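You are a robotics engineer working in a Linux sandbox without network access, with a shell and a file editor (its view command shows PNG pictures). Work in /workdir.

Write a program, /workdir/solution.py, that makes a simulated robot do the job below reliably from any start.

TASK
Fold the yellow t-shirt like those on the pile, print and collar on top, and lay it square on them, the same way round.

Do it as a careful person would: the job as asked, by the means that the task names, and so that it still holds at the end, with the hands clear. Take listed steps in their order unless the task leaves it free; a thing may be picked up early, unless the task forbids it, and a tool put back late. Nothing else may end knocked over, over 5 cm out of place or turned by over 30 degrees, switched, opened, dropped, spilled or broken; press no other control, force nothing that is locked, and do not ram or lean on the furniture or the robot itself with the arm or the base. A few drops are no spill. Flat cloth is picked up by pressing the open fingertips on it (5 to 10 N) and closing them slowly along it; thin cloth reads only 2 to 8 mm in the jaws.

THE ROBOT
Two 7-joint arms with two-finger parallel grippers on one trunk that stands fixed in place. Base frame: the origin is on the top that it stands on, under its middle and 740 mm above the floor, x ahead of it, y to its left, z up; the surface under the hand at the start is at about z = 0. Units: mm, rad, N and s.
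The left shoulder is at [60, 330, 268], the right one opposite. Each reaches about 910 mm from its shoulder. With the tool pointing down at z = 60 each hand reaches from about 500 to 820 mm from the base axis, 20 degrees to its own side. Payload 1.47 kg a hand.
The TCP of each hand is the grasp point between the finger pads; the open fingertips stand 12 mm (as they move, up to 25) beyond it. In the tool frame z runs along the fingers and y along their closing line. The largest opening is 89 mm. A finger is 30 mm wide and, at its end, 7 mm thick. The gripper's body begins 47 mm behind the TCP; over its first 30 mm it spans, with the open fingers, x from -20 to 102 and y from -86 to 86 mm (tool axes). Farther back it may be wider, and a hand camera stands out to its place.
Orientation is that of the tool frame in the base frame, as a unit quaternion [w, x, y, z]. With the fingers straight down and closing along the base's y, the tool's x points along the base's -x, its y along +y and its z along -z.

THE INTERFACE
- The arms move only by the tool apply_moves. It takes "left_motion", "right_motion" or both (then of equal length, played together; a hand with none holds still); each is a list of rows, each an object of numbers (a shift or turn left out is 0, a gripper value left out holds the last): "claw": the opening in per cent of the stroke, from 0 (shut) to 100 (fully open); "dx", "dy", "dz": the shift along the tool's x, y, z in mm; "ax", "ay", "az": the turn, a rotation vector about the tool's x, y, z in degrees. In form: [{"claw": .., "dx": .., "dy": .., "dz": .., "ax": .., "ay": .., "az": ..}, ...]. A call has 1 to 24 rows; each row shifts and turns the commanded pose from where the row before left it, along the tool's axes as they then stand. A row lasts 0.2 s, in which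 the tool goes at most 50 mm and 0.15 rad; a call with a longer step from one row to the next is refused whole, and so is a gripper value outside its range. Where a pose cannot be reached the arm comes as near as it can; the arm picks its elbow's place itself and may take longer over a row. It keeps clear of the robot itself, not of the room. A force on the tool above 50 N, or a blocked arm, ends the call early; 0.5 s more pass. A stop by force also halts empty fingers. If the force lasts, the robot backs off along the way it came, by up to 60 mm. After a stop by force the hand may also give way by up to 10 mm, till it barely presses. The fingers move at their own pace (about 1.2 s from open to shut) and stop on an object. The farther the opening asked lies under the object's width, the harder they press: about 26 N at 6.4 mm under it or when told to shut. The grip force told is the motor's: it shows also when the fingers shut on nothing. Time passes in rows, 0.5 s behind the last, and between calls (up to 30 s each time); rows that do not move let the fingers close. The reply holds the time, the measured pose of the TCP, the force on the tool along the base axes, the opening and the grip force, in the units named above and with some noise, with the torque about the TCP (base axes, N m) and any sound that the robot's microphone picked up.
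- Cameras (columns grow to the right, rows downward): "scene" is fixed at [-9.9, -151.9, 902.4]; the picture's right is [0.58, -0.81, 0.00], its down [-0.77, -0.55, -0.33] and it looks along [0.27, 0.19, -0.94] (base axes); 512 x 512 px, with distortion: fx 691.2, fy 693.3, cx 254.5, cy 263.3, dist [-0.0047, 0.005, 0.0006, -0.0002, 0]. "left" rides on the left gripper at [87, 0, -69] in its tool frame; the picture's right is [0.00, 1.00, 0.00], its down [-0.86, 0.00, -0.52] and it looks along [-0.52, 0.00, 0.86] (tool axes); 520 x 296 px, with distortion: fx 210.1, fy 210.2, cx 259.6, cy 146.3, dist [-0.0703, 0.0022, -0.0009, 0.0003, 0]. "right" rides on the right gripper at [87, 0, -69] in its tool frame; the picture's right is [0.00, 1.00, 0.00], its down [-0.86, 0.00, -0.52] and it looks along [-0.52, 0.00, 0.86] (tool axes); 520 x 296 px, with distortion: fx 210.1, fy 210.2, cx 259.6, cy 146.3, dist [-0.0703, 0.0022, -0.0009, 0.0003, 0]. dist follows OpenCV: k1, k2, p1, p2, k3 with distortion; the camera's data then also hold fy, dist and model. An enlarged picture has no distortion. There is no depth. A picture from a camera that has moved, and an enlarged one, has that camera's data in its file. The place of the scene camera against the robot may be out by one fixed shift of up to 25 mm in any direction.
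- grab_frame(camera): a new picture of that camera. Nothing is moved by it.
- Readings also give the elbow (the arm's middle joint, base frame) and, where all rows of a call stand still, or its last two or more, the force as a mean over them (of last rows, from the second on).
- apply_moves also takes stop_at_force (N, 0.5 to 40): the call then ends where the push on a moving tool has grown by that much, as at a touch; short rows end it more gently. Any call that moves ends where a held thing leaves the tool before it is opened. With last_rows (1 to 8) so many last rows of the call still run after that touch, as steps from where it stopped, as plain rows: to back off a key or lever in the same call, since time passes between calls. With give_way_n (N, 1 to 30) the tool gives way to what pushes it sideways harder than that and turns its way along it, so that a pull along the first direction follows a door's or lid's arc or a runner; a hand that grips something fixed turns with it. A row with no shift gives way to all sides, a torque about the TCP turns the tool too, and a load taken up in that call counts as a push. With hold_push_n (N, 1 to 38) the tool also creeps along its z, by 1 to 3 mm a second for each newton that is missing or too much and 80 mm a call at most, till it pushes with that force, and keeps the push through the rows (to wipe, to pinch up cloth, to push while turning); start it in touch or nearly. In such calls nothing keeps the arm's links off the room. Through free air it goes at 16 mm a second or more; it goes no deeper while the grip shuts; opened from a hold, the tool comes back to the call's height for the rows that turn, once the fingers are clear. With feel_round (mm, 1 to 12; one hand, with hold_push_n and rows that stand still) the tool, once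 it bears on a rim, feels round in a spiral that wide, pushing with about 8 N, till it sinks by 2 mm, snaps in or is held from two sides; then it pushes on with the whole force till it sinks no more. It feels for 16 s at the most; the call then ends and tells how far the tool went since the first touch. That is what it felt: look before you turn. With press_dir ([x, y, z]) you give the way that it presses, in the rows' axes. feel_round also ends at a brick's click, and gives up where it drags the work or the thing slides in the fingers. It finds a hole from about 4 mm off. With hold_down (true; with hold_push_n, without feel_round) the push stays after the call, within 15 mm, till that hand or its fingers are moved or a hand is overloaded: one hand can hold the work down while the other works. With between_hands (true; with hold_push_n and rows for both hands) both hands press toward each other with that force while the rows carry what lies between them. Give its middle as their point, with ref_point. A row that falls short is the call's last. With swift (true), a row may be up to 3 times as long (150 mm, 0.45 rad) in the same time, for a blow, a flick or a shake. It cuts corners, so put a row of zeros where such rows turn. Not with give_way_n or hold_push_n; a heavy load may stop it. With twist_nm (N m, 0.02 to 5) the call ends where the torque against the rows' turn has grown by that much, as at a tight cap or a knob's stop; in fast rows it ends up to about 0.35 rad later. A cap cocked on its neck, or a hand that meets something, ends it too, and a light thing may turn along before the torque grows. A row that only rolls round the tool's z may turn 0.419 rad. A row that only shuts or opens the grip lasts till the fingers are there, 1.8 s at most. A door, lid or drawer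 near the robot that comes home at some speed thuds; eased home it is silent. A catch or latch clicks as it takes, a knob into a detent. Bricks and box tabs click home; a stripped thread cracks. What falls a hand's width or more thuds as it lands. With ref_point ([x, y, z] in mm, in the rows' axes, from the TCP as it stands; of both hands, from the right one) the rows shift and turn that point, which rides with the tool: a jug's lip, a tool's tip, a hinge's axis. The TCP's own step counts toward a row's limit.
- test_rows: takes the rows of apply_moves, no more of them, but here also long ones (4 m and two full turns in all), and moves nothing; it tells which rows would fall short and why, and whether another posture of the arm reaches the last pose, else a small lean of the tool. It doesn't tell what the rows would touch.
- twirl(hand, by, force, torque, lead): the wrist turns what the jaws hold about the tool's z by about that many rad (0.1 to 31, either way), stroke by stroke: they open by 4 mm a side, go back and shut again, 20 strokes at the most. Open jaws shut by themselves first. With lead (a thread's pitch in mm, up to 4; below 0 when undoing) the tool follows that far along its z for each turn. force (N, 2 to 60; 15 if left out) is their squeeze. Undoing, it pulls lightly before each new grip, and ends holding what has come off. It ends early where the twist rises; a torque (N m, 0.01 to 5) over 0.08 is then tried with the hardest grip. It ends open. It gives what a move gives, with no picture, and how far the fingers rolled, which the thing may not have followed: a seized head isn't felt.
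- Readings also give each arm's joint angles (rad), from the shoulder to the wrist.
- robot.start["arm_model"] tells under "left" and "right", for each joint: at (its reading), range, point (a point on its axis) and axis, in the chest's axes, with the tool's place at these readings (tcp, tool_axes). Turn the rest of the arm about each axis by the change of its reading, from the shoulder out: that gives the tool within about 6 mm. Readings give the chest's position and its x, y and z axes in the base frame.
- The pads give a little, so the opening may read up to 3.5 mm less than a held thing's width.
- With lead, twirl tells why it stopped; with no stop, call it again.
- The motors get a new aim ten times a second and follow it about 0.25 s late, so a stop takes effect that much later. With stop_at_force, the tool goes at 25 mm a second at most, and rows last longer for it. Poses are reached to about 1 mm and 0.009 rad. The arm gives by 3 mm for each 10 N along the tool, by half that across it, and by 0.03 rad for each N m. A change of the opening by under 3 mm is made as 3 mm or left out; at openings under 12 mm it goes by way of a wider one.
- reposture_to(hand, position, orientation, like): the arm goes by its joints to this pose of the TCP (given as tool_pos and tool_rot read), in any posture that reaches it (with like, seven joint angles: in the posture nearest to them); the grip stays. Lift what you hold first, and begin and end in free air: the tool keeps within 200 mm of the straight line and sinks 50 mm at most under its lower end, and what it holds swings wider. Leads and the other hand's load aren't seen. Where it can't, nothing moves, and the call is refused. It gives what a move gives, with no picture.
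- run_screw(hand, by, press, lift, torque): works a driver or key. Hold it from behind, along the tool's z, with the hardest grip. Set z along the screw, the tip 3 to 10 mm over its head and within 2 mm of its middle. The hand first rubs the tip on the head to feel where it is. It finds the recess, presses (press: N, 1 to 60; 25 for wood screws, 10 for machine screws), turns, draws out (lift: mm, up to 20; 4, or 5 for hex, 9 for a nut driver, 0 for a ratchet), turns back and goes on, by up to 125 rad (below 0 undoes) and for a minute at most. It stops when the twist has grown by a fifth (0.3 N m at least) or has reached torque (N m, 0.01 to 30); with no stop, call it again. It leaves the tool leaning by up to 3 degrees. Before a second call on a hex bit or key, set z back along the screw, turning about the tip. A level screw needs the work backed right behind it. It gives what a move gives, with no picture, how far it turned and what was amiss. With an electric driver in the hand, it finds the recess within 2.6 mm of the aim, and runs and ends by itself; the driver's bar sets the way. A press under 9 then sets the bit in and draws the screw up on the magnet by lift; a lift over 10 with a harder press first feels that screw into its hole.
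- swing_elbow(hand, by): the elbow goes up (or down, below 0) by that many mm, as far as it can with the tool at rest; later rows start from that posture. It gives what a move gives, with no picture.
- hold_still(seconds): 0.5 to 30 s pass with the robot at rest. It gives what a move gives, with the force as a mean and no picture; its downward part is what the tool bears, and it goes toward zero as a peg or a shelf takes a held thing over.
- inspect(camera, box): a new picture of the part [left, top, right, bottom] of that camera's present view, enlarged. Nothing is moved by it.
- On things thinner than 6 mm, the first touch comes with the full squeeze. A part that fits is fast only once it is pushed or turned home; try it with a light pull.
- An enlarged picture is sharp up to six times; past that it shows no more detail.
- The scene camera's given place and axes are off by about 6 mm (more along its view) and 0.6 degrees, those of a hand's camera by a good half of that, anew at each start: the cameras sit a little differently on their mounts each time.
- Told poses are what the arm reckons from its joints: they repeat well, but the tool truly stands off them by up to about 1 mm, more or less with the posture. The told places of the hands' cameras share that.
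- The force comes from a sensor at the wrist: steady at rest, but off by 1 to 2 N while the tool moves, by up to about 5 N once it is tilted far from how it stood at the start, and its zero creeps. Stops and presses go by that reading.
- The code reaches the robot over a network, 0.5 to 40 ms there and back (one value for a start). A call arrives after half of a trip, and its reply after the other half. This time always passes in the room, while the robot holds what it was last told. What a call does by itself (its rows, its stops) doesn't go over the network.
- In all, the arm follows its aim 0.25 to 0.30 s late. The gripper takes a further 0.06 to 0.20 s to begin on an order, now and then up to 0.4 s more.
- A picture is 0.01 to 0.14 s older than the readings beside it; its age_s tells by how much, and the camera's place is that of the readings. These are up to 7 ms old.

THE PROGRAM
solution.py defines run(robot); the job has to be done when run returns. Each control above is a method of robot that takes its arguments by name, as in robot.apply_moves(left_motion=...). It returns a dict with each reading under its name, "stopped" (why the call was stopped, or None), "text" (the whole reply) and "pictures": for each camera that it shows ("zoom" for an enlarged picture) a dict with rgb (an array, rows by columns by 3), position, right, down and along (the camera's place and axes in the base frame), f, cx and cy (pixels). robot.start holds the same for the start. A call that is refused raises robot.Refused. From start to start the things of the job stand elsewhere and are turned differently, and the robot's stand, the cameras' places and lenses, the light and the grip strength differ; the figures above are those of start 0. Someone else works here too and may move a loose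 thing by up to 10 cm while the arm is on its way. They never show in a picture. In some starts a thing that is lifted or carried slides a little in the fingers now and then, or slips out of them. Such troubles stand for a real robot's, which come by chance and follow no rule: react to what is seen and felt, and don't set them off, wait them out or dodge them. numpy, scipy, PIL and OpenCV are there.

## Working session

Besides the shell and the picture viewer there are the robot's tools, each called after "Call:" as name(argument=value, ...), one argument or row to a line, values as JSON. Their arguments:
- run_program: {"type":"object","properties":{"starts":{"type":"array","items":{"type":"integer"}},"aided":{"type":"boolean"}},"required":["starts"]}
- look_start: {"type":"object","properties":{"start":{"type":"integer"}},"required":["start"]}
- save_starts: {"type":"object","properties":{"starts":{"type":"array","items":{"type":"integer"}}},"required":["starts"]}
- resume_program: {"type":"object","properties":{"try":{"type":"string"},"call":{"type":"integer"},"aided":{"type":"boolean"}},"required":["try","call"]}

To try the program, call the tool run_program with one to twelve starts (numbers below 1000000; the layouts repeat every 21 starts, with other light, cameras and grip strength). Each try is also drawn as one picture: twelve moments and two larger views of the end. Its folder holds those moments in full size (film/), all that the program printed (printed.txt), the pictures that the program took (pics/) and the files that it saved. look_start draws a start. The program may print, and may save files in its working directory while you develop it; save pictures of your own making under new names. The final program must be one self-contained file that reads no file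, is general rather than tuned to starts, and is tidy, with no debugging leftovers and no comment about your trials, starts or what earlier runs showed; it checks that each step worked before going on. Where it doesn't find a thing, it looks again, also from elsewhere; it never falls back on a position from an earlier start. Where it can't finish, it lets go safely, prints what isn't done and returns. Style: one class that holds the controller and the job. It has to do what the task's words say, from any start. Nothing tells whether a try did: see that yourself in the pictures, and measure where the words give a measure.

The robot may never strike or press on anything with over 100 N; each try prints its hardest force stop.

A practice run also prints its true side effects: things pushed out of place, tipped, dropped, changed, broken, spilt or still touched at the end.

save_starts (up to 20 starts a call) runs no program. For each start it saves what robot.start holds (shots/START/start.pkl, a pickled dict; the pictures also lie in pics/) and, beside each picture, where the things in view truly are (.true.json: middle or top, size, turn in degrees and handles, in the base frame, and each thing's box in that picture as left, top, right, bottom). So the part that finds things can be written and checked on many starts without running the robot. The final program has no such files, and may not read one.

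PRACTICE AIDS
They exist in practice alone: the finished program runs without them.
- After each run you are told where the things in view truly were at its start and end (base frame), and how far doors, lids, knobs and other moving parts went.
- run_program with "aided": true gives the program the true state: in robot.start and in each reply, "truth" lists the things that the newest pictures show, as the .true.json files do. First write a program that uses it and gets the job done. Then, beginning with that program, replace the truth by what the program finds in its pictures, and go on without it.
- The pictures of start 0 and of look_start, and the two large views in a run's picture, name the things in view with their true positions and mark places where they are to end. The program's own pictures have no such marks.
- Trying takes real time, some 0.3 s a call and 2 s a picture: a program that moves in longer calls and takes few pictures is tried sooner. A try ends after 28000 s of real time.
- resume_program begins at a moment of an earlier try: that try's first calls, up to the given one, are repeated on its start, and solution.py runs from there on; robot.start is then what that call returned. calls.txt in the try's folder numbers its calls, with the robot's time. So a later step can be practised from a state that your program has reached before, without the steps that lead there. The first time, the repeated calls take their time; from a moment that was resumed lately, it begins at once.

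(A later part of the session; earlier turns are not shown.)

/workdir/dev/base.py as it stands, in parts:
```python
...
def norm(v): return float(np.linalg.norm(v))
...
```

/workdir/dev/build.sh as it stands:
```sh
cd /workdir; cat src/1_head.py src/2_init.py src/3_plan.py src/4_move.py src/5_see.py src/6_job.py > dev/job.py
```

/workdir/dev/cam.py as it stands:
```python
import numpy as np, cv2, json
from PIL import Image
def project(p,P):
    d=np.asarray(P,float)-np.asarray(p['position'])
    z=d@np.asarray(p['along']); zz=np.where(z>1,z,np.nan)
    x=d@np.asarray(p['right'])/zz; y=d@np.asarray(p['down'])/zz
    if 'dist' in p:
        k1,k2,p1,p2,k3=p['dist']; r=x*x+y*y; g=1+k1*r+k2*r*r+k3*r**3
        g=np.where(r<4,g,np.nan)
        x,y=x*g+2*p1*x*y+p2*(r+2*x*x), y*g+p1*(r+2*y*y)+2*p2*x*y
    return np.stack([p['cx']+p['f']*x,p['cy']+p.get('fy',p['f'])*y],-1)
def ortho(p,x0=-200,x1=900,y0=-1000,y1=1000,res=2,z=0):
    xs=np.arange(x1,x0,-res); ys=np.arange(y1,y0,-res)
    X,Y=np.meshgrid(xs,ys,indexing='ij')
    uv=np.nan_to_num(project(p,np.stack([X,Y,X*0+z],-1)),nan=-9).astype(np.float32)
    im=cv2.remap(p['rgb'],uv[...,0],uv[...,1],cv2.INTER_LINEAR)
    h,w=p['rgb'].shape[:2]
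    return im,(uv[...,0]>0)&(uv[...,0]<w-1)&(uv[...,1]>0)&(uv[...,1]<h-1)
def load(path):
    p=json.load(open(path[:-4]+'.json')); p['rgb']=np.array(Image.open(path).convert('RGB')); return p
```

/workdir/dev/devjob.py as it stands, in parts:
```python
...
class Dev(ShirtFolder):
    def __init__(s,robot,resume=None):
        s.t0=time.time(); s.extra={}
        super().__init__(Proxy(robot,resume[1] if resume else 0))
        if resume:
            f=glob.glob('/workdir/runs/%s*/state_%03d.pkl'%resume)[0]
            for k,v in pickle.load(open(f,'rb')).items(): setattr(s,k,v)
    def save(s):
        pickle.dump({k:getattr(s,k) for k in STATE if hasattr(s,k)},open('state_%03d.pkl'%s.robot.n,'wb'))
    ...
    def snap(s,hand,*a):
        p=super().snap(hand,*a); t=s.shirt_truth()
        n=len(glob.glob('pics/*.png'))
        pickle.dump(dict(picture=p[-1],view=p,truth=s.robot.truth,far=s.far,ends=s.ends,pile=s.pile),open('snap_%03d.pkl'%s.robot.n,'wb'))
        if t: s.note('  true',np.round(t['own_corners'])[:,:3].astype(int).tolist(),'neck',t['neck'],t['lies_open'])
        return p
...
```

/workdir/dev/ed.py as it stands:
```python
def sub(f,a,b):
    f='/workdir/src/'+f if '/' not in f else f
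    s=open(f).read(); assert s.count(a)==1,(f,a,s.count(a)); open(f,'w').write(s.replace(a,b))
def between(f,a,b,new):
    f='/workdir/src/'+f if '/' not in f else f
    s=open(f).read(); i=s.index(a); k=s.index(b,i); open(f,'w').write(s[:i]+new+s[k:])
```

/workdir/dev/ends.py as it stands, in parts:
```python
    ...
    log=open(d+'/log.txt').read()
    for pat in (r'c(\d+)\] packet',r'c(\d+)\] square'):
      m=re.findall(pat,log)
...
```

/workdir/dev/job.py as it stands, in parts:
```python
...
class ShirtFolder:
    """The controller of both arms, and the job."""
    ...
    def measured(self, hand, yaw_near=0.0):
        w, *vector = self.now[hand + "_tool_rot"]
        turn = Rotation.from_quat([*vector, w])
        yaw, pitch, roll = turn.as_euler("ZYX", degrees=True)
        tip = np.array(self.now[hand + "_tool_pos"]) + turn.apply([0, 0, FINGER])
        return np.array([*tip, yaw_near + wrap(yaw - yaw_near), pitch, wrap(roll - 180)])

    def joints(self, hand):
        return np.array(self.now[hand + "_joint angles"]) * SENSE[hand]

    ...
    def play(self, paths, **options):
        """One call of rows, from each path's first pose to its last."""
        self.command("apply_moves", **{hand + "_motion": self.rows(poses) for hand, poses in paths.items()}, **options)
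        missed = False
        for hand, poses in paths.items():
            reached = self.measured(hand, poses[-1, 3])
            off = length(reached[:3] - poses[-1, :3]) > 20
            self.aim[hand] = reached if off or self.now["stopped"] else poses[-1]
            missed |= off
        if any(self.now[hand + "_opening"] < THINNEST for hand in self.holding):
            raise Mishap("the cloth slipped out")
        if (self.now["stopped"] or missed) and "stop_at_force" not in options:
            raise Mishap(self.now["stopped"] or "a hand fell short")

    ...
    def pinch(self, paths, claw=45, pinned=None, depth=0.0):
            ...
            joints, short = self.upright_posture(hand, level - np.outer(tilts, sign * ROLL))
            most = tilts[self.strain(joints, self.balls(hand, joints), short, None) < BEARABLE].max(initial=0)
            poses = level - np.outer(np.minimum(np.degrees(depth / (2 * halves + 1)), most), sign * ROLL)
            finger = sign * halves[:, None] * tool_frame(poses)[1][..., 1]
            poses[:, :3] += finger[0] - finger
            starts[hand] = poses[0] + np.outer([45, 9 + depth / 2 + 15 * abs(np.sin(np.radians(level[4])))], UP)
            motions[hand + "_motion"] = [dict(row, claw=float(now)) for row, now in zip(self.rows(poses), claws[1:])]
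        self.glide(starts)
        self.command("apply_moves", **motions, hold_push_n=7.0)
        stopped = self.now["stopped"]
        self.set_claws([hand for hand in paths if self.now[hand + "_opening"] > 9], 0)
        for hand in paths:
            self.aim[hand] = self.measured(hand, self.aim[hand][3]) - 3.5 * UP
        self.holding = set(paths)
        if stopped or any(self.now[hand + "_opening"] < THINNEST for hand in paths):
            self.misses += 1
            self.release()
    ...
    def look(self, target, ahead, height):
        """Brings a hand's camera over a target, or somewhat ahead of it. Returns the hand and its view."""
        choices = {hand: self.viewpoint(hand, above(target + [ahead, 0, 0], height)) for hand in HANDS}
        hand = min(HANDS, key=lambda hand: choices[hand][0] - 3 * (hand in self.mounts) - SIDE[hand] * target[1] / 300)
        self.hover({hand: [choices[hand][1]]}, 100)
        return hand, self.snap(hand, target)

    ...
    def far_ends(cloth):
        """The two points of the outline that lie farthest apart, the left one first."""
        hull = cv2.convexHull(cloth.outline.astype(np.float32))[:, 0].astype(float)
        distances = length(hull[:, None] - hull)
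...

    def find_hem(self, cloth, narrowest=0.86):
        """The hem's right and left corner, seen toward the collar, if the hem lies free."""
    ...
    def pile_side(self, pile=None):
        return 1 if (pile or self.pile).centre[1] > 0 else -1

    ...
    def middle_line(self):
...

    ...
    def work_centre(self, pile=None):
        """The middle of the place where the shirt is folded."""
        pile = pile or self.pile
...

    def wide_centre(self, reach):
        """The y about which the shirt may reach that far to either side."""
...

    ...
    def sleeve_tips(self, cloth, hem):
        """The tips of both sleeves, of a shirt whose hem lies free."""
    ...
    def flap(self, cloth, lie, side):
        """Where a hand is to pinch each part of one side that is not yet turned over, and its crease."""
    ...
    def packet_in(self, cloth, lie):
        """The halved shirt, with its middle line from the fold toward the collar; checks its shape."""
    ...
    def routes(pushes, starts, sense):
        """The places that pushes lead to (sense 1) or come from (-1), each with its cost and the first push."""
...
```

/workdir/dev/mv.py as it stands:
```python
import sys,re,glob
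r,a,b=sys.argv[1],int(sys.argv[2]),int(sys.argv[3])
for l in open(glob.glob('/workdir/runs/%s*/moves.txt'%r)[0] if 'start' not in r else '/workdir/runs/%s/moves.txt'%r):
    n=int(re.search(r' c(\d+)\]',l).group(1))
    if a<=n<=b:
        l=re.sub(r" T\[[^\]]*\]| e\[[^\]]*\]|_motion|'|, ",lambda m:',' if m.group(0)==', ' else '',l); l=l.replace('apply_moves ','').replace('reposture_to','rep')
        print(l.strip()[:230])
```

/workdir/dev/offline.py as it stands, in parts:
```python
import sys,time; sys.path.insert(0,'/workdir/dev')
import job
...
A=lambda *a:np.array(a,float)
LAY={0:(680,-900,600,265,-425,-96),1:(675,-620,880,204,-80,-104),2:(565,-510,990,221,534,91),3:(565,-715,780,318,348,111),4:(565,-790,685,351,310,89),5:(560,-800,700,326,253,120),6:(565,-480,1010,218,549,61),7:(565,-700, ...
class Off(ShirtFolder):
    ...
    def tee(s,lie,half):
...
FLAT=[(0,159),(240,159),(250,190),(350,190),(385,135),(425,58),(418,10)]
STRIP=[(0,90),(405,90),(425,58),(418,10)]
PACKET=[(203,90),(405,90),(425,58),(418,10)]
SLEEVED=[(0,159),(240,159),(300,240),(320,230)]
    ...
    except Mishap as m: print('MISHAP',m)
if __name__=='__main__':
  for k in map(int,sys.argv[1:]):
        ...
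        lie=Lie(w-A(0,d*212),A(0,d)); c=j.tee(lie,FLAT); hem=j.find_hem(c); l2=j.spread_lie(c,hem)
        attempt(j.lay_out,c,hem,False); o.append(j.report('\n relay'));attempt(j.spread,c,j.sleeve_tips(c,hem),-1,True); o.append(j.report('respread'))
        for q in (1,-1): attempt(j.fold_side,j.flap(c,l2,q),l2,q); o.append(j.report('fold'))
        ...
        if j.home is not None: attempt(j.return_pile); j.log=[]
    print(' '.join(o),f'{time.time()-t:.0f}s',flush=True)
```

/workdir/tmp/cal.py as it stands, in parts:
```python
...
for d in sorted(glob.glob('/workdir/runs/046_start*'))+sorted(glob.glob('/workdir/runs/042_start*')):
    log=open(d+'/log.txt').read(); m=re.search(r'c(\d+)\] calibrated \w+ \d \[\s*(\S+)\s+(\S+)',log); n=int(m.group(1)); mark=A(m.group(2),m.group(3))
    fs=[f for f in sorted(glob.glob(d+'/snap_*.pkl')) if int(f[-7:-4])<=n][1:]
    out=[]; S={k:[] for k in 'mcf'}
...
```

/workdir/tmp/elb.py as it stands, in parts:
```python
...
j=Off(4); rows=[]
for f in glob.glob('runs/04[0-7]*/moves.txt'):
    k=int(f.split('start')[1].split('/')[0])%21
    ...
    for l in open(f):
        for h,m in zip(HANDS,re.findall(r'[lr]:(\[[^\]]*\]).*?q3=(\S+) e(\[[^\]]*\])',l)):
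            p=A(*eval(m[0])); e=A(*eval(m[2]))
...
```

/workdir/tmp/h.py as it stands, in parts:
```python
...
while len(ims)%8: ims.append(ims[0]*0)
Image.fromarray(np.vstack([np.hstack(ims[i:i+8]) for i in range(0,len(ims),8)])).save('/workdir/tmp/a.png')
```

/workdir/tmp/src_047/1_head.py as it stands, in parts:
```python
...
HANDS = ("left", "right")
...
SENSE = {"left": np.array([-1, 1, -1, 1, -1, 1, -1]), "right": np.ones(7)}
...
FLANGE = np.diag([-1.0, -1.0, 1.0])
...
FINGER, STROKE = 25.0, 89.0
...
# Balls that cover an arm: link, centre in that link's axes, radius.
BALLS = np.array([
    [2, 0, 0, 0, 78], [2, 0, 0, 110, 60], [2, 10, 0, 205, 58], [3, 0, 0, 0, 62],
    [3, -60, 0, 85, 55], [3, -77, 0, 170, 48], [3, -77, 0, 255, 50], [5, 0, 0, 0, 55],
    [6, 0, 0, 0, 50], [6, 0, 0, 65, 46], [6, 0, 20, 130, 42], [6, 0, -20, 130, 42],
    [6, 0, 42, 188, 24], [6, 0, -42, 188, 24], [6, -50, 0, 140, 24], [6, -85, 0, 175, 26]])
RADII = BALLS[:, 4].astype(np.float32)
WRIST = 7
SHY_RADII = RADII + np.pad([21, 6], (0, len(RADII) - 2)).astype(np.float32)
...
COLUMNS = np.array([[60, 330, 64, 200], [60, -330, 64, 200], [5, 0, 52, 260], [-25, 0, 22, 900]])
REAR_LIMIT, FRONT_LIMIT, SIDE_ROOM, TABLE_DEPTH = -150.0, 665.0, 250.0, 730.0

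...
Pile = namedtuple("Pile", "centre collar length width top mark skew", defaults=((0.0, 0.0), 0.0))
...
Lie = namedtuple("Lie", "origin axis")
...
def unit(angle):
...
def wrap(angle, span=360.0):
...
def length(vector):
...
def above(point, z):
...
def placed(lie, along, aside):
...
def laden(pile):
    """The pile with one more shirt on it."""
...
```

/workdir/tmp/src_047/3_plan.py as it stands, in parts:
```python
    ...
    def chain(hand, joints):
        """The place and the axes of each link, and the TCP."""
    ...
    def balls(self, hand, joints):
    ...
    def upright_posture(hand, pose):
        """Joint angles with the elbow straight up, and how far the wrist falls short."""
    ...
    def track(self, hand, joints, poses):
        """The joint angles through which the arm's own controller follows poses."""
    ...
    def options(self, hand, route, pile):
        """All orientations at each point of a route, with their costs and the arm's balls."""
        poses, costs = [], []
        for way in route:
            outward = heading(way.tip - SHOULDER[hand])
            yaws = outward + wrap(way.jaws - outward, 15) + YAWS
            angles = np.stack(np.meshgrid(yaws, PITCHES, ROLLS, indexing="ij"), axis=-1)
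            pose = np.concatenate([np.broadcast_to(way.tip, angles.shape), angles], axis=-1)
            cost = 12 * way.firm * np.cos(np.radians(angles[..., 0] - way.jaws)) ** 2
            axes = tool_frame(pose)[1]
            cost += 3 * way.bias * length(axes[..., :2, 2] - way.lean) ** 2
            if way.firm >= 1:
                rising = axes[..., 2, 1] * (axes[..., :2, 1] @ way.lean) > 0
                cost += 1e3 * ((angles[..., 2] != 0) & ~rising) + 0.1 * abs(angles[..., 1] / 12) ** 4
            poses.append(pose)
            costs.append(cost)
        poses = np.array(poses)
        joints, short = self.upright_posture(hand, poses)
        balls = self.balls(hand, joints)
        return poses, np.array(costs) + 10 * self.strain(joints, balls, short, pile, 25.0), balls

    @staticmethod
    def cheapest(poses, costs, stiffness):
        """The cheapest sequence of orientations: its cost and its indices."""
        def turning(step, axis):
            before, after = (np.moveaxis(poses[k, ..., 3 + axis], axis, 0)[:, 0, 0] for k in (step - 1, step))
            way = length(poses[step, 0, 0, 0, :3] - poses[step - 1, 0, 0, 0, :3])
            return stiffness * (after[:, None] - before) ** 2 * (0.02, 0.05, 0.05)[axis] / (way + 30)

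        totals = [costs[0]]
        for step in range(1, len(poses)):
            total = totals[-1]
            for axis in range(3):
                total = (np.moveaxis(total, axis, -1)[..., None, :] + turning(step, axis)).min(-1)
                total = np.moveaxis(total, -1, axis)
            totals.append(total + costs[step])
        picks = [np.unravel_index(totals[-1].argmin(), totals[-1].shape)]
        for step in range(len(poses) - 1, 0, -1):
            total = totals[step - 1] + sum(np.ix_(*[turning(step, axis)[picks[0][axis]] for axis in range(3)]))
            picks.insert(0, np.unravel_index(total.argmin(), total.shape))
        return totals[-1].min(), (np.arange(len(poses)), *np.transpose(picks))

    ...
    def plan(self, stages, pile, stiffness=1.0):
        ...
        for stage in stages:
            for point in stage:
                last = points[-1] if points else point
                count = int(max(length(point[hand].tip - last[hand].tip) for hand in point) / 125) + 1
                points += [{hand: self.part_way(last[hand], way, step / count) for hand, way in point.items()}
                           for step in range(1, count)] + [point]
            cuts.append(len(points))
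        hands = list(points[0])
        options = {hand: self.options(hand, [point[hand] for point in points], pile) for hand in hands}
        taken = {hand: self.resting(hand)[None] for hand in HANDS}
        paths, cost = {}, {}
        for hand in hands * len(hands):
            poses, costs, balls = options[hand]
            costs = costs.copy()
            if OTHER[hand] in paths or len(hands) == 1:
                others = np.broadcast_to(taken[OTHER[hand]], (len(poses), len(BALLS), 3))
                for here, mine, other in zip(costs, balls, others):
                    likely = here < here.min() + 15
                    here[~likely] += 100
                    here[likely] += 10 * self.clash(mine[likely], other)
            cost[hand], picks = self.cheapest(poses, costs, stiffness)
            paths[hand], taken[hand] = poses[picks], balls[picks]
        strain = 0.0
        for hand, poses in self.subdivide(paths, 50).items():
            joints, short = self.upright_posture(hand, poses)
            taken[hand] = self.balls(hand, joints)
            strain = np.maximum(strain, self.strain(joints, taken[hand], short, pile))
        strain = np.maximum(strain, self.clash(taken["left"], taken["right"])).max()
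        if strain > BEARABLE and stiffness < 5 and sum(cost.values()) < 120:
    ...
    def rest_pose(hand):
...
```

```bash
cd /workdir; cat > tmp/e7.py <<'E'
import sys; sys.path.insert(0,'/workdir/dev')
from ed import *
between('1_head.py','BALLS = np.array([','RADII = BALLS','''BALLS = np.array([
    [2, 0, 0, 0, 78], [2, 0, 0, 110, 60], [2, 10, 0, 205, 58], [3, 0, 0, 0, 60], [3, 0, 48, 0, 50], [3, 0, -48, 0, 50],
    [3, -60, 0, 85, 55], [3, -77, 0, 170, 48], [3, -77, 0, 255, 50], [5, 0, 0, 0, 55],
    [6, 0, 0, 0, 50], [6, 0, 0, 65, 46], [6, 0, 20, 130, 42], [6, 0, -20, 130, 42],
    [6, 0, 42, 188, 24], [6, 0, -42, 188, 24], [6, -50, 0, 140, 24], [6, -85, 0, 175, 26]])
''')
sub('1_head.py','WRIST = 7','WRIST = 9')
sub('1_head.py','-150.0, 665.0, 250.0, 730.0','-155.0, 665.0, 250.0, 720.0')
# no twisting of held cloth
sub('3_plan.py','''    def cheapest(poses, costs, stiffness):
        """The cheapest sequence of orientations: its cost and its indices."""
''','''    def cheapest(route, poses, costs, stiffness):
        """The cheapest sequence of orientations that twists no firm hold: its cost and its indices."""
''')
sub('3_plan.py','''            way = length(poses[step, 0, 0, 0, :3] - poses[step - 1, 0, 0, 0, :3])
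            return stiffness * (after[:, None] - before) ** 2 * (0.02, 0.05, 0.05)[axis] / (way + 30)
''','''            change, (start, end) = after[:, None] - before, route[step - 1:step + 1]
            cost = stiffness * change ** 2 * (0.02, 0.05, 0.05)[axis] / (length(end.tip - start.tip) + 30)
            twisted = not axis and min(start.firm, end.firm) >= 0.2 and abs(change - wrap(end.jaws - start.jaws, 180)) > 35
            return cost + 1e3 * twisted
''')
sub('3_plan.py','''            cost = 12 * way.firm * np.cos(np.radians(angles[..., 0] - way.jaws)) ** 2
''','''            askew = np.cos(np.radians(angles[..., 0] - way.jaws)) ** 2
            cost = 12 * way.firm * askew + 1e3 * (askew > 0.6) * (way.firm >= 0.2)
''')
sub('3_plan.py','''        options = {hand: self.options(hand, [point[hand] for point in points], pile) for hand in hands}
''','''        routes = {hand: [point[hand] for point in points] for hand in hands}
        options = {hand: self.options(hand, routes[hand], pile) for hand in hands}
''')
sub('3_plan.py','self.cheapest(poses, costs, stiffness)','self.cheapest(routes[hand], poses, costs, stiffness)')
E
python tmp/e7.py; bash dev/build.sh
cat > dev/emu.py <<'E'
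"emu.py SEED LAYOUT... : the job's moves on a kinematic stand-in"
import sys,time,traceback; sys.path.insert(0,'/workdir/dev')
import job
from job import *
from offline import LAY,A,Off,FLAT,STRIP,PACKET,SLEEVED
np.set_printoptions(precision=2,suppress=True,linewidth=170)
LOW=A(-6.28,-2.05,-6.28,-0.19,-6.28,-1.69,-6.28); HIGH=A(6.28,2.09,6.28,3.2,6.28,3.14,6.28)
class Refused(Exception): pass
class Fake:
    Refused=Refused
    def __init__(s):
        s.j=ShirtFolder.__new__(ShirtFolder); s.q={h:s.j.upright_posture(h,s.j.rest_pose(h))[0] for h in HANDS}; s.o={h:88. for h in HANDS}; s.n=s.rep=0
    def frame(s,h):
        _,t,p=s.j.chain(h,s.q[h]); return p,t[6]@FLANGE
    def reply(s):
        s.n+=1; r={'stopped':None}
        for h in HANDS:
            p,a=s.frame(h); x,y,z,w=Rotation.from_matrix(a).as_quat()
            r.update({h+'_tool_pos':p,h+'_tool_rot':[w,x,y,z],h+'_opening':s.o[h],h+'_joint angles':s.q[h]*SENSE[h]})
        return r
    def hold_still(s,seconds): return s.reply()
    def reposture_to(s,hand,position,orientation,like):
        s.rep+=1; s.q[hand]=np.array(like)*SENSE[hand]; return s.reply()
    def apply_moves(s,**k):
        for h in HANDS:
            rows=k.get(h+'_motion')
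            if not rows: continue
            p,a=s.frame(h); P=[]
            for r in rows:
                if 'claw' in r: s.o[h]=max(r['claw']*.89,7)
                p=p+a@A(*[r.get(c,0) for c in('dx','dy','dz')]); a=a@Rotation.from_rotvec([r.get(c,0) for c in('ax','ay','az')],degrees=True).as_matrix()
                y,pi,ro=Rotation.from_matrix(a).as_euler('ZYX',degrees=True); P.append([*(p+FINGER*a[:,2]),y,pi,ro-180])
            P=np.array(P)
            if 'hold_push_n' in k: P[:,2]-=np.linspace(0,1,len(P))**.3*(P[-1,2]-6)
            s.q[h]=s.j.track(h,s.q[h],P)[-1]
        return s.reply()
class Emu(ShirtFolder):
    shape=Off.shape; tee=Off.tee
    def __init__(s,k,rng):
        super().__init__(Fake()); f,a,b,x,y,t=LAY[k]; s.far=f+rng.normal(0,3); s.ends=(a,b); s.pile=Pile(A(x,y)+rng.normal(0,4,2),wrap(t+90),215,181,60); s.log=[]; s.out=[]
    def plan(s,st,pile,*a):
        p=super().plan(st,pile,*a); s.log.append((p,pile)); return p
    def snap(s,*a): return None
    def check_pile(s): s.look(above(s.pile.centre,60),0,470.)
    def crease_seen(s,*a): pass
    def stretch(s,m): pass
    def shove(s,p,n):
        a=s.pile.centre; super().shove(p,n); s.out.append(f'[{p.hand[0]}>{s.pile.centre.round().astype(int)}]')
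    def see_shirt(s):
        s.look(above([s.middle_line(),np.clip(s.spot[1],-520,520)],0),90,590.); return s.heap
    def step(s,tag,f,*a):
        s.log=[]; r0=s.robot.rep
        try:
            r=f(*a); e='' if r is not False else ' FALSE'
        except Mishap as m:
            tb=traceback.extract_tb(m.__traceback__); e=f' !!{m} in {">".join(t.name+":"+str(t.lineno) for t in tb[1:])} '+' '.join(f'{h[0]}{s.aim[h].astype(int).tolist()} q{s.joints(h)}' for h in HANDS)
            if 'reach' in e:
                from why import why
                p,pile=min(s.log,key=lambda a:a[0].strain); p=p._replace(paths={h:np.vstack([q[h] for q in p.paths]) for h in p.paths[0]}); e+='\n   '+why(s,p,pile,vars(job))
            s.holding=set()
            for h in HANDS: s.robot.q[h]=s.upright_posture(h,s.rest_pose(h))[0]; s.aim[h]=s.rest_pose(h)
            s.now=s.robot.reply(); e+='\n'
        best=min((p for p,_ in s.log[-4:]),key=lambda p:p.cost,default=None) if tag!='stack' else s.log[-1][0]
        s.out.append(f'{tag}'+(f':{best.cost:.0f}/{best.strain:.2f}' if best else '')+e)
        if tag not in('room','bring','return'):
            try: s.see_shirt()
            except Mishap as m: s.out.append(f'!!look {m}')
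def scenario(k,seed,early=True):
    rng=np.random.default_rng(seed*100+k); N=lambda sd,n=None:rng.normal(0,sd,n)
    j=Emu(k,rng); s=j.pile_side(); j.out.append(f'== {k}')
    hy={1:200,8:180}.get(k,j.pile.centre[1]-s*330); j.heap=j.shape([A(280,hy)+110*unit(a) for a in range(0,360,30)]); j.spot=A(280,hy)
    ta=j.take_away
    def away(pl,z,g): ta(pl,z,g); g=g[0][0][0]; j.heap=j.shape([g+110*unit(a) for a in range(0,360,30)]); j.spot=g
    j.take_away=away; j.step('room',j.make_room); s=j.pile_side(); w=j.work_centre()
    if early:
        j.step('trail',j.trail,j.heap,j.spot+110*unit(rng.uniform(0,360)))
        y=j.wide_centre(285); x=min(390,j.far-130); long=j.shape(np.array([(x,y-260),(x+60,y),(x,y+250),(x-60,y)])+N(20,(4,2)))
        j.step('trail',j.trail,long,j.far_ends(long)[seed%2]); j.step('spread',j.spread,long,j.far_ends(long),1,False)
        end=min(j.far-35,515); y=j.wide_centre(245); c=j.tee(Lie(A(min(j.far-70,515),y)+N(10,2),unit(180+N(10))),SLEEVED)
        for q in (1,-1): j.step('spread2',j.spread,c,[A(max(end-290,200),y+q*120),A(end,y-q*240)],-1,False)
        hem=j.find_hem(c)
        if hem:
            for up in (True,False): j.step('lay',j.lay_out,c,hem,up)
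    lie=Lie(w-A(0,s*212)+N(8,2),unit(90*s+N(3))); c=j.tee(lie,FLAT); hem=j.find_hem(c); j.spot=w
    if early:
        j.step('relay',j.lay_out,c,hem,False); j.step('respread',j.spread,c,j.sleeve_tips(c,hem),-1,True)
    for q in (1,-1): j.step('fold',j.fold_side,j.flap(c,lie,q),lie,q)
    j.step('halve',j.halve,j.tee(Lie(placed(lie,14,0),lie.axis),STRIP),lie)
    l3=Lie(placed(lie,412,0),-lie.axis); c=j.tee(l3,PACKET); pk=j.packet_in(c._replace(printed=np.tile(placed(l3,270,0),(1000,1))),l3)
    j.step('bring',j.bring_pile,c,pk); j.step('stack',j.stack,pk); j.pile=laden(j.pile); j.step('return',j.return_pile)
    return ' '.join(j.out)
if __name__=='__main__':
    seed=int(sys.argv[1])
    for k in map(int,sys.argv[2:]):
        t=time.time(); print(scenario(k,abs(seed),seed>=0),f'{time.time()-t:.0f}s',flush=True)
E
cat > dev/emuall.sh <<'E'
cd /workdir; export OMP_NUM_THREADS=1 OPENBLAS_NUM_THREADS=1
python dev/emu.py $1 0 1 2 3 4 5 6 7 8 9 > tmp/off1.txt 2>&1 &
python dev/emu.py $1 10 11 12 13 14 15 16 17 18 19 20 > tmp/off2.txt 2>&1; wait; cat tmp/off1.txt tmp/off2.txt | cut -c1-520
E
bash dev/emuall.sh 1
```

```text
== 0 room trail:1/0.00 trail:1/0.00 spread:2/0.00 spread2:2/0.00 spread2:2/0.02 lay:12/0.02 lay:9/0.01 relay:10/0.06 respread:6/0.00 fold:6/0.02 fold:4/0.00 halve:10/0.02 bring:22/0.16 stack:30/0.16 !!an arm has no room in stack:1387>glide:540 l[170, -259, 288, -81, -3, -13] q[-0.99  0.44 -0.4   1.28 -0.08  1.42  0.09] r[196, -400, 288, -79, 22, -20] q[-0.48 -0.62 -0.05  2.34  0.02  1.94  0.81]
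 return 13s
== 1 [l>[317 408]] room:0/0.00 trail:1/0.01 trail:0/0.00 spread:2/0.00 spread2:2/0.00 spread2:2/0.00 lay:10/0.00 lay:9/0.05 relay:9/0.00 respread:5/0.00 fold:8/0.13 fold:6/0.03 halve:21/0.20 bring:27/0.15 stack:30/0.76 [l>[196 -78]] return 19s
== 2 room trail:4/0.03 trail:0/0.00 spread:2/0.00 spread2:3/0.00 spread2:3/0.00 lay:8/0.00 lay:9/0.03 relay:7/0.00 respread:3/0.01 fold:4/0.00 fold:5/0.02 halve:10/0.02 bring:43/0.16 stack:92/1.16 !!the arms cannot reach in stack:1383>best_plan:413 l[164, 537, 360, 0, -11, 0] q[ 1.35 -0.87 -0.    2.3  -0.21  1.67  1.33] r[400, -440, 260, 0, 0, 0] q[-0.31 -0.41 -0.    2.28 -0.    1.28 -0.31]
   left strain 0.00 at [309 265 289 -45  12 -12] q [-0.19 -0.48 -0.    2.22 -0.06  1.69  0.58] short 0 rear -87 front 439
   right strain 0.24 at [107 462  86 -89  36 -36] q [1.32 1.13 0.   0.88 0.98 0.99 2.15] short 1 rear -18 front 319
   gap 19 [44, 0, 15] [140 609 186 -74   0   0] [143 463 186 -89  48 -36]
 return 19s
== 3 room trail:0/0.00 trail:0/0.00 spread:2/0.00 spread2:2/0.01 spread2:6/0.10 lay:7/0.01 lay:10/0.06 relay:7/0.01 respread:3/0.02 fold:5/0.03 fold:5/0.04 halve:12/0.04 bring:21/0.01 stack:27/0.10 return 11s
== 4 room trail:1/0.00 trail:0/0.00 spread:1/0.00 spread2:2/0.00 spread2:5/0.10 lay:7/0.02 lay:11/0.06 relay:7/0.02 respread:3/0.01 fold:8/0.12 fold:5/0.03 halve:27/0.57 bring:15/0.01 stack:21/0.09 return 11s
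== 5 [r>[400 301]] [l>[360 370]] room:23/0.05 trail:0/0.00 trail:0/0.00 spread:1/0.00 spread2:2/0.00 spread2:5/0.11 lay:8/0.02 lay:9/0.03 relay:7/0.02 respread:3/0.00 fold:6/0.04 fold:5/0.04 halve:13/0.11 bring:23/0.05 stack:28/0.05 [l>[400 301]] [l>[331 261]] return 24s
== 6 room trail:1/0.01 trail:0/0.00 spread:2/0.00 spread2:3/0.00 spread2:3/0.00 lay:9/0.00 lay:10/0.03 relay:7/0.00 respread:3/0.00 fold:5/0.01 fold:6/0.04 halve:13/0.03 [l>[377 464]] bring:29/0.20 stack:33/0.27 [l>[219 551]] return 20s
== 7 room trail:0/0.00 trail:0/0.00 spread:2/0.00 spread2:2/0.01 spread2:4/0.06 lay:8/0.01 lay:10/0.05 relay:7/0.01 respread:3/0.01 fold:5/0.01 fold:5/0.03 halve:18/0.39 bring:16/0.01 stack:19/0.03 return 14s
== 8 [r>[ 372 -352]] room:8/0.03 trail:4/0.00 trail:1/0.00 spread:2/0.00 spread2:2/0.00 spread2:2/0.00 lay:7/0.01 lay:10/0.00 relay:7/0.01 respread:2/0.00 fold:5/0.03 fold:7/0.10 halve:19/0.23 bring:7/0.00 stack:19/0.15 [r>[ 259 -140]] return 20s
== 9 room trail:5/0.04 trail:0/0.00 spread:2/0.00 spread2:3/0.00 spread2:3/0.02 lay:9/0.00 lay:9/0.03 relay:7/0.00 respread:3/0.00 fold:5/0.03 fold:5/0.02 halve:13/0.03 [l>[391 666]] [l>[344 492]] bring:24/0.05 stack:30/0.29 [l>[391 666]] [l>[294 692]] return 21s
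== 10 [l>[327 371]] room:18/0.09 trail:5/0.04 trail:0/0.00 spread:2/0.00 spread2:2/0.00 spread2:3/0.00 lay:8/0.00 lay:9/0.03 relay:7/0.00 respread:4/0.02 fold:5/0.01 fold:5/0.03 halve:11/0.04 bring:18/0.07 stack:22/0.17 [l>[278 116]] return 16s
== 11 room trail:0/0.00 trail:0/0.00 spread:1/0.00 spread2:2/0.00 spread2:5/0.08 lay:7/0.03 lay:9/0.04 relay:7/0.02 respread:3/0.00 fold:7/0.08 fold:5/0.03 halve:16/0.19 bring:15/0.03 stack:21/0.10 return 15s
== 12 room trail:1/0.00 trail:1/0.00 spread:2/0.00 spread2:2/0.00 spread2:2/0.00 lay:13/0.03 lay:9/0.01 relay:10/0.03 respread:7/0.08 fold:6/0.05 fold:4/0.01 halve:16/0.29 bring:16/0.13 stack:25/0.13 return 13s
== 13 room trail:7/0.13 trail:0/0.00 spread:1/0.00 spread2:2/0.01 spread2:2/0.00 lay:8/0.01 lay:11/0.05 relay:7/0.01 respread:3/0.04 fold:10/0.16 fold:5/0.01 halve:18/0.29 [l>[394 618]] [l>[362 360]] bring:13/0.04 stack:17/0.04 [l>[394 618]] [l>[215 640]] return 21s
== 14 room trail:0/0.00 trail:0/0.00 spread:1/0.00 spread2:2/0.00 spread2:2/0.00 lay:8/0.02 lay:10/0.06 relay:7/0.02 respread:3/0.00 fold:7/0.08 fold:5/0.02 halve:13/0.26 bring:22/0.04 stack:28/0.28 return 11s
== 15 room trail:0/0.00 trail:0/0.00 spread:0/0.00 spread2:2/0.00 spread2:2/0.00 lay:8/0.08 lay:18/0.22 relay:9/0.07 respread:5/0.00 fold:15/0.21 fold:6/0.00 halve:20/0.41 bring:32/0.13 stack:45/0.33 return 12s
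== 16 room trail:0/0.00 trail:0/0.00 spread:2/0.00 spread2:3/0.00 spread2:3/0.00 lay:8/0.00 lay:9/0.03 relay:7/0.00 respread:3/0.00 fold:5/0.02 fold:5/0.02 halve:13/0.03 bring:46/0.32 stack:51/0.32 return 14s
== 17 room trail:2/0.00 trail:0/0.00 spread:2/0.00 spread2:3/0.00 spread2:3/0.00 lay:9/0.00 lay:9/0.03 relay:7/0.00 respread:3/0.00 fold:6/0.19 fold:5/0.05 halve:10/0.01 bring:22/0.10 stack:27/0.30 return 12s
== 18 room trail:2/0.00 trail:0/0.00 spread:2/0.00 spread2:2/0.00 spread2:3/0.00 lay:8/0.00 lay:9/0.03 relay:8/0.01 respread:4/0.01 fold:6/0.05 fold:5/0.01 halve:18/0.03 bring:19/0.08 stack:22/0.08 return 11s
== 19 [l>[292 357]] room:21/0.06 trail:1/0.00 trail:1/0.03 spread:1/0.03 spread2:2/0.01 spread2:3/0.01 lay:8/0.02 lay:16/0.01 relay:9/0.02 respread:7/0.18 fold:17/0.20 fold:6/0.04 halve:24/0.41 bring:22/0.17 stack:33/0.26 [l>[281 278]] return 15s
== 20 [l>[236 204]] [r>[352 235]] [l>[315 370]] room:17/0.06 trail:6/0.05 trail:0/0.00 spread:1/0.00 spread2:3/0.01 spread2:4/0.03 lay:8/0.03 lay:9/0.04 relay:7/0.00 respread:4/0.01 fold:5/0.02 fold:5/0.01 halve:19/0.22 bring:17/0.06 stack:24/0.35 [l>[383 119]] [l>[267  88]] return 24s
```

```bash
cd /workdir; cat > tmp/d0.py <<'E'
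import sys; sys.path.insert(0,'/workdir/dev')
from emu import *
k=int(sys.argv[1]); seed=int(sys.argv[2])
def foresee(s,paths):
    r=ShirtFolder.foresee(s,paths)
    if s.stacked and s.holding:
        print(r[0],r[1],r[2][:8],[ (s.aim[h].astype(int).tolist(),s.joints(h)[2].round(2)) for h in HANDS])
        J={h:s.track(h,s.joints(h),paths[h]) for h in paths}; B={h:s.balls(h,J[h]) for h in J}; U={h:s.balls(h,s.upright_posture(h,paths[h])[0]) for h in J}
        for a,b,t in ((B,B,'real'),(U,B,'left up'),(B,U,'right up'),(U,U,'both')):
            g=np.linalg.norm(a['left'][:,:,None]-b['right'][:,None],axis=-1)-RADII[:,None]-RADII
            print('   ',t,g.min((1,2))[:10].round(),np.unravel_index(g[:10].argmin(),g[:10].shape))
    return r
Emu.foresee=foresee
print(scenario(k,seed))
E
python tmp/d0.py 0 1 | cut -c1-260 | tail -32
```

```text
24 None [0. 0. 0. 0. 0. 0. 0. 0.] [([290, 103, 90, 0, 0, 0], np.float64(-0.07)), ([434, 102, 90, 0, 12, 0], np.float64(0.06))]
    real [32. 32. 32. 32. 32. 32. 32. 32. 32. 31.] (np.int64(9), np.int64(17), np.int64(13))
    left up [32. 32. 32. 32. 32. 32. 32. 32. 32. 31.] (np.int64(9), np.int64(17), np.int64(13))
    right up [32. 32. 32. 32. 32. 32. 32. 32. 32. 31.] (np.int64(9), np.int64(17), np.int64(13))
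    both [32. 32. 32. 32. 32. 32. 32. 32. 32. 31.] (np.int64(9), np.int64(17), np.int64(13))
6 right [0.   0.   0.   0.   0.   0.   0.   1.03] [([199, -148, 288, -53, 0, 0], np.float64(-0.32)), ([283, -263, 288, -53, 21, -9], np.float64(-0.27))]
    real [46. 50. 49. 48. 49. 49. 51. 53. 53. 53.] (np.int64(0), np.int64(17), np.int64(15))
    left up [46. 50. 49. 48. 49. 49. 51. 53. 53. 53.] (np.int64(0), np.int64(17), np.int64(15))
    right up [46. 50. 49. 48. 49. 49. 51. 53. 53. 53.] (np.int64(0), np.int64(17), np.int64(15))
    both [46. 50. 49. 48. 49. 49. 51. 53. 53. 53.] (np.int64(0), np.int64(17), np.int64(15))
0 right [ 0.    1.03  3.92  8.07 12.93 17.99 22.87 27.27] [([173, -246, 288, -76, 0, -12], np.float64(-0.38)), ([206, -386, 288, -76, 24, -24], np.float64(-0.46))]
    real [51. 53. 53. 53. 52. 51. 50. 49.] (np.int64(7), np.int64(15), np.int64(0))
    left up [51. 53. 53. 53. 52. 51. 50. 49.] (np.int64(7), np.int64(15), np.int64(0))
    right up [51. 53. 53. 53. 52. 51. 50. 49.] (np.int64(7), np.int64(15), np.int64(0))
    both [51. 53. 53. 53. 52. 51. 50. 49.] (np.int64(7), np.int64(15), np.int64(0))
1 right [0.   0.   0.36 1.44 2.91 4.52 6.06 7.42] [([173, -246, 288, -76, 0, -12], np.float64(-0.38)), ([206, -386, 287, -76, 24, -24], np.float64(-0.0))]
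    real [51. 53. 53. 53. 52. 51. 50. 49.] (np.int64(7), np.int64(15), np.int64(0))
    left up [51. 53. 53. 53. 52. 51. 50. 49.] (np.int64(7), np.int64(15), np.int64(0))
    right up [51. 53. 53. 53. 52. 51. 50. 49.] (np.int64(7), np.int64(15), np.int64(0))
    both [51. 53. 53. 53. 52. 51. 50. 49.] (np.int64(7), np.int64(15), np.int64(0))
0 right [0.   0.36 1.44 2.91 4.52 6.06 7.42] [([170, -259, 288, -81, -3, -13], np.float64(-0.4)), ([196, -400, 288, -79, 22, -20], np.float64(-0.05))]
    real [53. 53. 53. 52. 51. 50. 49.] (np.int64(6), np.int64(15), np.int64(0))
    left up [53. 53. 53. 52. 51. 50. 49.] (np.int64(6), np.int64(15), np.int64(0))
    right up [53. 53. 53. 52. 51. 50. 49.] (np.int64(6), np.int64(15), np.int64(0))
    both [53. 53. 53. 52. 51. 50. 49.] (np.int64(6), np.int64(15), np.int64(0))
== 0 room trail:1/0.00 trail:1/0.00 spread:2/0.00 spread2:2/0.00 spread2:2/0.02 lay:12/0.02 lay:9/0.01 relay:10/0.06 respread:6/0.00 fold:6/0.02 fold:4/0.00 halve:10/0.02 bring:22/0.16 stack:30/0.16 !!an arm has no room in stack:1387>glide:540 l[170, -259, 288
 return
```

```bash
cd /workdir; for s in 46 48 58 55 61 62 44 50; do n=$(grep "> halve" runs/047_start$s/log.txt | sed -E 's/.* c([0-9]+)\].*/\1/'); echo == $s $(grep "\] halve" runs/047_start$s/log.txt); python dev/mv.py 047_start$s $((n+3)) $((n+10)) | grep "{left" | sed -E 's/q3=\S+//g' | cut -c1-200; done
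```

```text
== 46 [2535s t=437 c220] halve [413. 407.8] [-58.3 74.7]
[2549s t=450 c224] {left: 1,right: 1} l:[245,144,110,178,0,0] F[0.2,-0.2,0.3] o41.1  r:[495,144,109,-2,0,0] F[0.0,-0.3,0.4] o41.1 
[2555s t=451 c225] {left: 4,right: 4} l:[303,144,11,178,0,7] F[0.2,0.0,0.0] o41.1  r:[436,144,14,-2,12,-7] F[-0.2,-0.1,0.4] o41.1 
[2569s t=453 c226] {left: 7,right: 7,hold_push_n: 7.0} l:[303,123,4,178,0,8] F[0.6,0.7,3.0] o4.7  r:[433,123,6,-2,12,-20] F[-0.7,0.7,3.3] o3.9 
[2622s t=458 c227] {left: 20,right: 20} l:[287,-229,26,178,0,-12] F[0.4,-0.3,0.7] o3.6  r:[422,-241,27,13,12,24] F[-0.2,0.1,0.8] o3.1 
[2632s t=460 c228] {left: 3,right: 3} l:[287,-229,26,178,0,-12] F[0.3,-0.5,0.3] o30.7  r:[422,-241,27,13,13,24] F[-0.2,-0.1,0.7] o31.2 
[2641s t=462 c229] {left: 5,right: 5} l:[286,-248,126,178,0,-12] F[0.3,-0.5,0.4] o30.7  r:[423,-258,128,28,24,12] F[-0.1,-0.2,0.4] o31.2 
== 48 [2455s t=420 c215] halve [406. 400.8] [-62.2 76.1]
[2470s t=432 c219] {left: 1,right: 1} l:[246,193,110,177,-12,0] F[0.1,0.2,0.1] o40.8  r:[495,190,110,-3,0,0] F[-0.2,0.1,-0.5] o41.2 
[2475s t=433 c220] {left: 4,right: 4} l:[301,192,12,177,0,6] F[0.3,-0.3,0.1] o40.8  r:[440,190,15,-3,12,-7] F[-0.7,0.8,0.4] o41.2 
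[2498s t=435 c221] {left: 7,right: 7,hold_push_n: 7.0} l:[302,170,5,177,0,6] F[0.3,1.3,5.3] o4.4  r:[436,169,6,-3,12,-10] F[-0.6,2.0,5.1] o6.4 
[2550s t=440 c222] {left: 21,right: 21} l:[281,-174,25,177,0,-12] F[-0.1,0.1,0.1] o4.0  r:[418,-188,27,-3,12,36] F[-0.9,-0.9,-1.4] o4.4 
[2563s t=442 c223] {left: 3,right: 3} l:[281,-173,25,177,0,-12] F[-0.6,0.2,-0.4] o30.8  r:[418,-188,27,-3,12,35] F[-0.6,-1.2,-1.7] o31.2 
[2572s t=443 c224] {left: 4,right: 4} l:[280,-191,124,177,0,-12] F[-0.4,0.1,-0.1] o30.8  r:[418,-206,127,12,12,36] F[-0.7,-1.2,-1.8] o31.6 
== 58 [1440s t=276 c146] halve [406.8 406.3] [-71.4 70.6]
[1455s t=288 c150] {left: 1,right: 1} l:[228,172,110,-179,-12,0] F[0.3,-0.2,-0.1] o40.9  r:[473,179,110,1,0,0] F[0.2,-0.1,0.7] o40.9 
[1460s t=290 c151] {left: 4,right: 4} l:[277,176,12,-179,0,6] F[0.4,-0.3,0.3] o40.9  r:[419,178,15,1,12,-7] F[0.5,-0.3,0.2] o40.9 
[1483s t=292 c152] {left: 7,right: 7,hold_push_n: 7.0} l:[278,155,3,-179,0,6] F[0.9,1.9,5.4] o4.9  r:[418,157,9,1,12,-14] F[0.4,0.7,3.4] o3.2 
[1543s t=296 c153] {left: 20,right: 20} l:[281,-199,26,-179,0,-12] F[0.8,0.3,0.7] o4.1  r:[424,-198,25,1,12,36] F[0.1,-0.1,0.9] o2.9 
[1561s t=298 c154] {left: 3,right: 3} l:[280,-198,25,-179,0,-12] F[-0.1,0.0,0.0] o31.3  r:[424,-198,25,1,12,36] F[0.6,-0.4,0.3] o30.7 
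[1579s t=300 c155] {left: 4,right: 4} l:[281,-216,125,-180,0,-12] F[0.3,0.0,-0.4] o30.7  r:[424,-216,125,1,24,24] F[0.5,-0.4,0.3] o30.7 
== 55 [957s t=190 c114] halve [411.4 403.5] [-55.6 78.8]
[972s t=202 c118] {left: 1,right: 1} l:[212,157,110,179,0,-12] F[0.1,0.6,0.2] o40.8  r:[449,183,109,-1,0,0] F[0.2,-0.1,0.1] o40.8 
[979s t=203 c119] {left: 4,right: 4} l:[256,173,12,179,0,4] F[-0.4,0.2,0.0] o40.8  r:[392,180,15,-1,12,-7] F[0.4,-0.1,-0.3] o40.8 
[1008s t=205 c120] {left: 7,right: 7,hold_push_n: 7.0} l:[257,152,3,179,0,4] F[-0.3,1.9,5.4] o4.8  r:[389,159,6,-1,12,-18] F[-0.1,1.1,3.2] o4.0 
[1079s t=210 c121] {left: 20,right: 20} l:[250,-193,25,179,0,-12] F[0.3,0.4,0.0] o4.0  r:[386,-205,25,-1,12,36] F[-0.1,0.3,0.1] o4.0 
[1102s t=211 c122] {left: 3,right: 3} l:[250,-193,25,179,0,-12] F[0.0,0.3,0.1] o30.8  r:[386,-205,25,-1,12,36] F[0.7,0.2,0.3] o30.8 
[1116s t=213 c123] {left: 4,right: 4} l:[250,-211,125,179,0,0] F[-0.3,0.5,0.3] o31.2  r:[386,-223,125,-1,12,24] F[0.7,-0.2,-0.2] o30.8 
== 61 [1035s t=212 c128] halve [411.6 405.9] [-74.2 72.1]
[1043s t=220 c131] {left: 1,right: 1} l:[165,125,109,2,12,0] F[0.1,0.3,0.1] o40.8  r:[389,192,110,2,12,0] F[-0.3,0.1,-0.1] o40.8 
[1050s t=221 c132] {left: 4,right: 4} l:[190,178,14,2,12,-7] F[0.0,0.2,0.1] o40.8  r:[336,189,17,1,24,-7] F[-0.6,0.4,-0.3] o40.8 
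[1076s t=223 c133] {left: 7,right: 7,hold_push_n: 7.0} l:[190,156,6,2,12,-6] F[0.1,1.2,4.3] o4.8  r:[332,166,8,2,24,-16] F[-0.7,1.2,3.0] o2.9 
[1150s t=228 c134] {left: 21,right: 21} l:[201,-194,29,2,0,0] F[0.5,0.0,0.9] o4.0  r:[348,-194,27,2,12,24] F[-1.1,-0.3,-0.4] o2.9 
[1168s t=229 c135] {left: 3,right: 3} l:[201,-193,28,2,0,0] F[0.0,0.1,0.4] o30.7  r:[348,-195,27,2,12,24] F[-0.2,-0.1,-0.4] o30.7 
[1181s t=231 c136] {left: 4,right: 4} l:[201,-210,128,2,0,0] F[-0.1,0.5,0.1] o30.7  r:[349,-212,127,2,12,24] F[-0.1,-0.1,-0.4] o30.7 
== 62 [1174s t=278 c150] halve [397.3 410.3] [-74.6 73.4]
[1184s t=287 c154] {left: 1,right: 1} l:[229,174,110,2,12,0] F[0.5,-0.6,0.1] o40.3  r:[471,167,110,2,0,0] F[-0.4,-0.3,0.4] o41.3 
[1190s t=289 c155] {left: 5,right: 5} l:[272,178,15,2,12,-7] F[1.1,-0.4,0.5] o40.3  r:[420,171,16,-13,12,-6] F[0.0,0.4,0.9] o41.3 
[1214s t=290 c156] {left: 7,right: 7,hold_push_n: 7.0} l:[271,156,7,2,12,-20] F[1.7,0.3,1.8] o4.5  r:[413,151,5,-13,12,-16] F[-0.4,1.1,4.1] o6.1 
[1278s t=295 c157] {left: 21,right: 21} l:[285,-206,27,2,0,12] F[-0.6,-0.4,0.0] o3.5  r:[430,-190,27,16,12,24] F[-0.5,0.3,0.8] o4.0 
[1297s t=297 c158] {left: 3,right: 3} l:[285,-206,27,2,0,12] F[-1.0,-0.5,-0.2] o31.7  r:[430,-190,27,17,12,24] F[-0.4,0.0,0.4] o30.7 
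[1312s t=299 c159] {left: 4,right: 4} l:[286,-224,128,2,0,12] F[-0.6,-0.4,-0.2] o31.7  r:[431,-208,127,17,24,12] F[0.0,0.0,0.6] o30.7 
== 44 [1322s t=243 c140] halve [404.1 411.1] [-76.8 60.8]
[1338s t=254 c144] {left: 1,right: 1} l:[242,190,110,179,-12,0] F[0.0,0.0,0.7] o41.2  r:[486,179,110,0,0,0] F[0.1,-0.4,0.2] o41.2 
[1343s t=256 c145] {left: 4,right: 4} l:[293,190,12,180,0,6] F[0.3,-0.1,1.0] o41.2  r:[430,182,15,0,12,-7] F[0.2,-0.6,-0.3] o41.2 
[1363s t=258 c146] {left: 7,right: 7,hold_push_n: 7.0} l:[294,168,4,180,0,6] F[0.3,1.2,3.9] o4.3  r:[428,160,7,0,12,-11] F[0.3,0.4,2.7] o3.2 
[1420s t=263 c147] {left: 21,right: 21} l:[289,-193,28,179,0,-12] F[0.4,0.3,0.6] o4.1  r:[428,-188,28,14,12,24] F[-0.2,0.2,-0.2] o2.0 
[1441s t=264 c148] {left: 3,right: 3} l:[289,-192,27,179,0,-12] F[0.2,-0.2,0.4] o31.2  r:[428,-187,28,14,12,24] F[0.2,-0.2,-0.4] o31.2 
[1456s t=266 c149] {left: 5,right: 5} l:[289,-210,129,179,0,-12] F[0.2,0.2,0.5] o31.2  r:[429,-205,128,29,24,12] F[0.7,-0.4,-0.4] o31.2 
== 50 [1580s t=300 c158] halve [410.2 414.9] [-74.7 73.3]
[1594s t=312 c162] {left: 1,right: 1} l:[482,-174,110,0,0,0] F[0.3,0.2,0.2] o41.0  r:[232,-164,110,179,-12,0] F[0.4,0.4,0.0] o41.3 
[1598s t=314 c163] {left: 4,right: 4} l:[432,-173,16,-1,12,7] F[0.3,0.0,0.5] o41.0  r:[283,-166,12,180,0,-6] F[0.1,0.6,-0.6] o41.3 
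[1619s t=315 c164] {left: 7,right: 7,hold_push_n: 7.0} l:[430,-150,6,-1,11,14] F[-0.1,-0.5,3.0] o3.9  r:[284,-144,4,179,0,-6] F[1.0,-1.5,5.2] o4.7 
[1691s t=320 c165] {left: 21,right: 21} l:[432,214,24,0,1,-12] F[-0.3,0.2,0.5] o3.5  r:[284,211,24,180,12,0] F[0.9,-0.3,-0.1] o3.9 
[1709s t=322 c166] {left: 3,right: 3} l:[432,214,24,0,1,-12] F[0.3,0.4,0.1] o30.8  r:[284,210,24,180,12,0] F[0.6,-0.2,0.0] o30.8 
[1726s t=324 c167] {left: 5,right: 5} l:[433,232,125,0,0,0] F[0.4,0.2,-0.1] o30.8  r:[284,228,124,180,24,0] F[0.3,-0.2,-0.5] o30.8 
```

```bash
cd /workdir; cat > dev/strips.py <<'E'
"strips.py RUN... : shoulders before halving, and the packet"
import sys,glob,pickle,re; sys.path.insert(0,'/workdir/dev')
from cam import *
ims=[]
for r in sys.argv[1:]:
  for d in sorted(glob.glob('/workdir/runs/%s'%r)):
    log=open(d+'/log.txt').read()
    for pat in (r'c(\d+)\] halve',r'c(\d+)\] packet'):
      m=re.findall(pat,log)
      if not m: ims.append(np.zeros((400,400,3),np.uint8)); continue
      fs=[f for f in sorted(glob.glob(d+'/snap_*.pkl')) if int(f[-7:-4])<=int(m[-1])]
      top=pickle.load(open(fs[-1],'rb')); sh=[t for t in top['truth'] or [] if 'own_corners' in t]
      x,y=(top['view'][0]['position'][:2]); z=10
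      if 'halve' in pat: y-=60*np.sign(y)
      res=.8; box=[int(x)-160,int(x)+160,int(y)-160,int(y)+160]
      im=ortho(top['picture'],*box,res,z)[0].copy()[:400,:400]
      px=lambda q:(int((box[3]-q[1])/res),int((box[1]-q[0])/res))
      for t in sh:
            for n,q in zip('HHSSN',t['own_corners']+[t['neck']]): cv2.putText(im,n,(px(q)[0]-4,px(q)[1]+4),0,.4,(255,0,0),1)
      nxt=[l for l in open(d+'/moves.txt') if 'hold_push' in l and int(re.search(r' c(\d+)\]',l).group(1))>int(m[-1])][:1]
      for l in nxt:
          for q in re.findall(r'[lr]:(\[[^\]]*\])',l): cv2.circle(im,px(eval(q)),4,(0,0,255),-1)
      cv2.putText(im,d.split('/')[-1],(4,14),0,.45,(255,255,255),1); ims.append(im)
while len(ims)%4: ims.append(ims[0]*0)
Image.fromarray(np.vstack([np.hstack(ims[i:i+4]) for i in range(0,len(ims),4)])).save('/workdir/tmp/a.png')
E
python dev/strips.py 047_start46 047_start48 047_start58 047_start55 047_start61 047_start62 047_start44 047_start50
```

```text
(no output)
```

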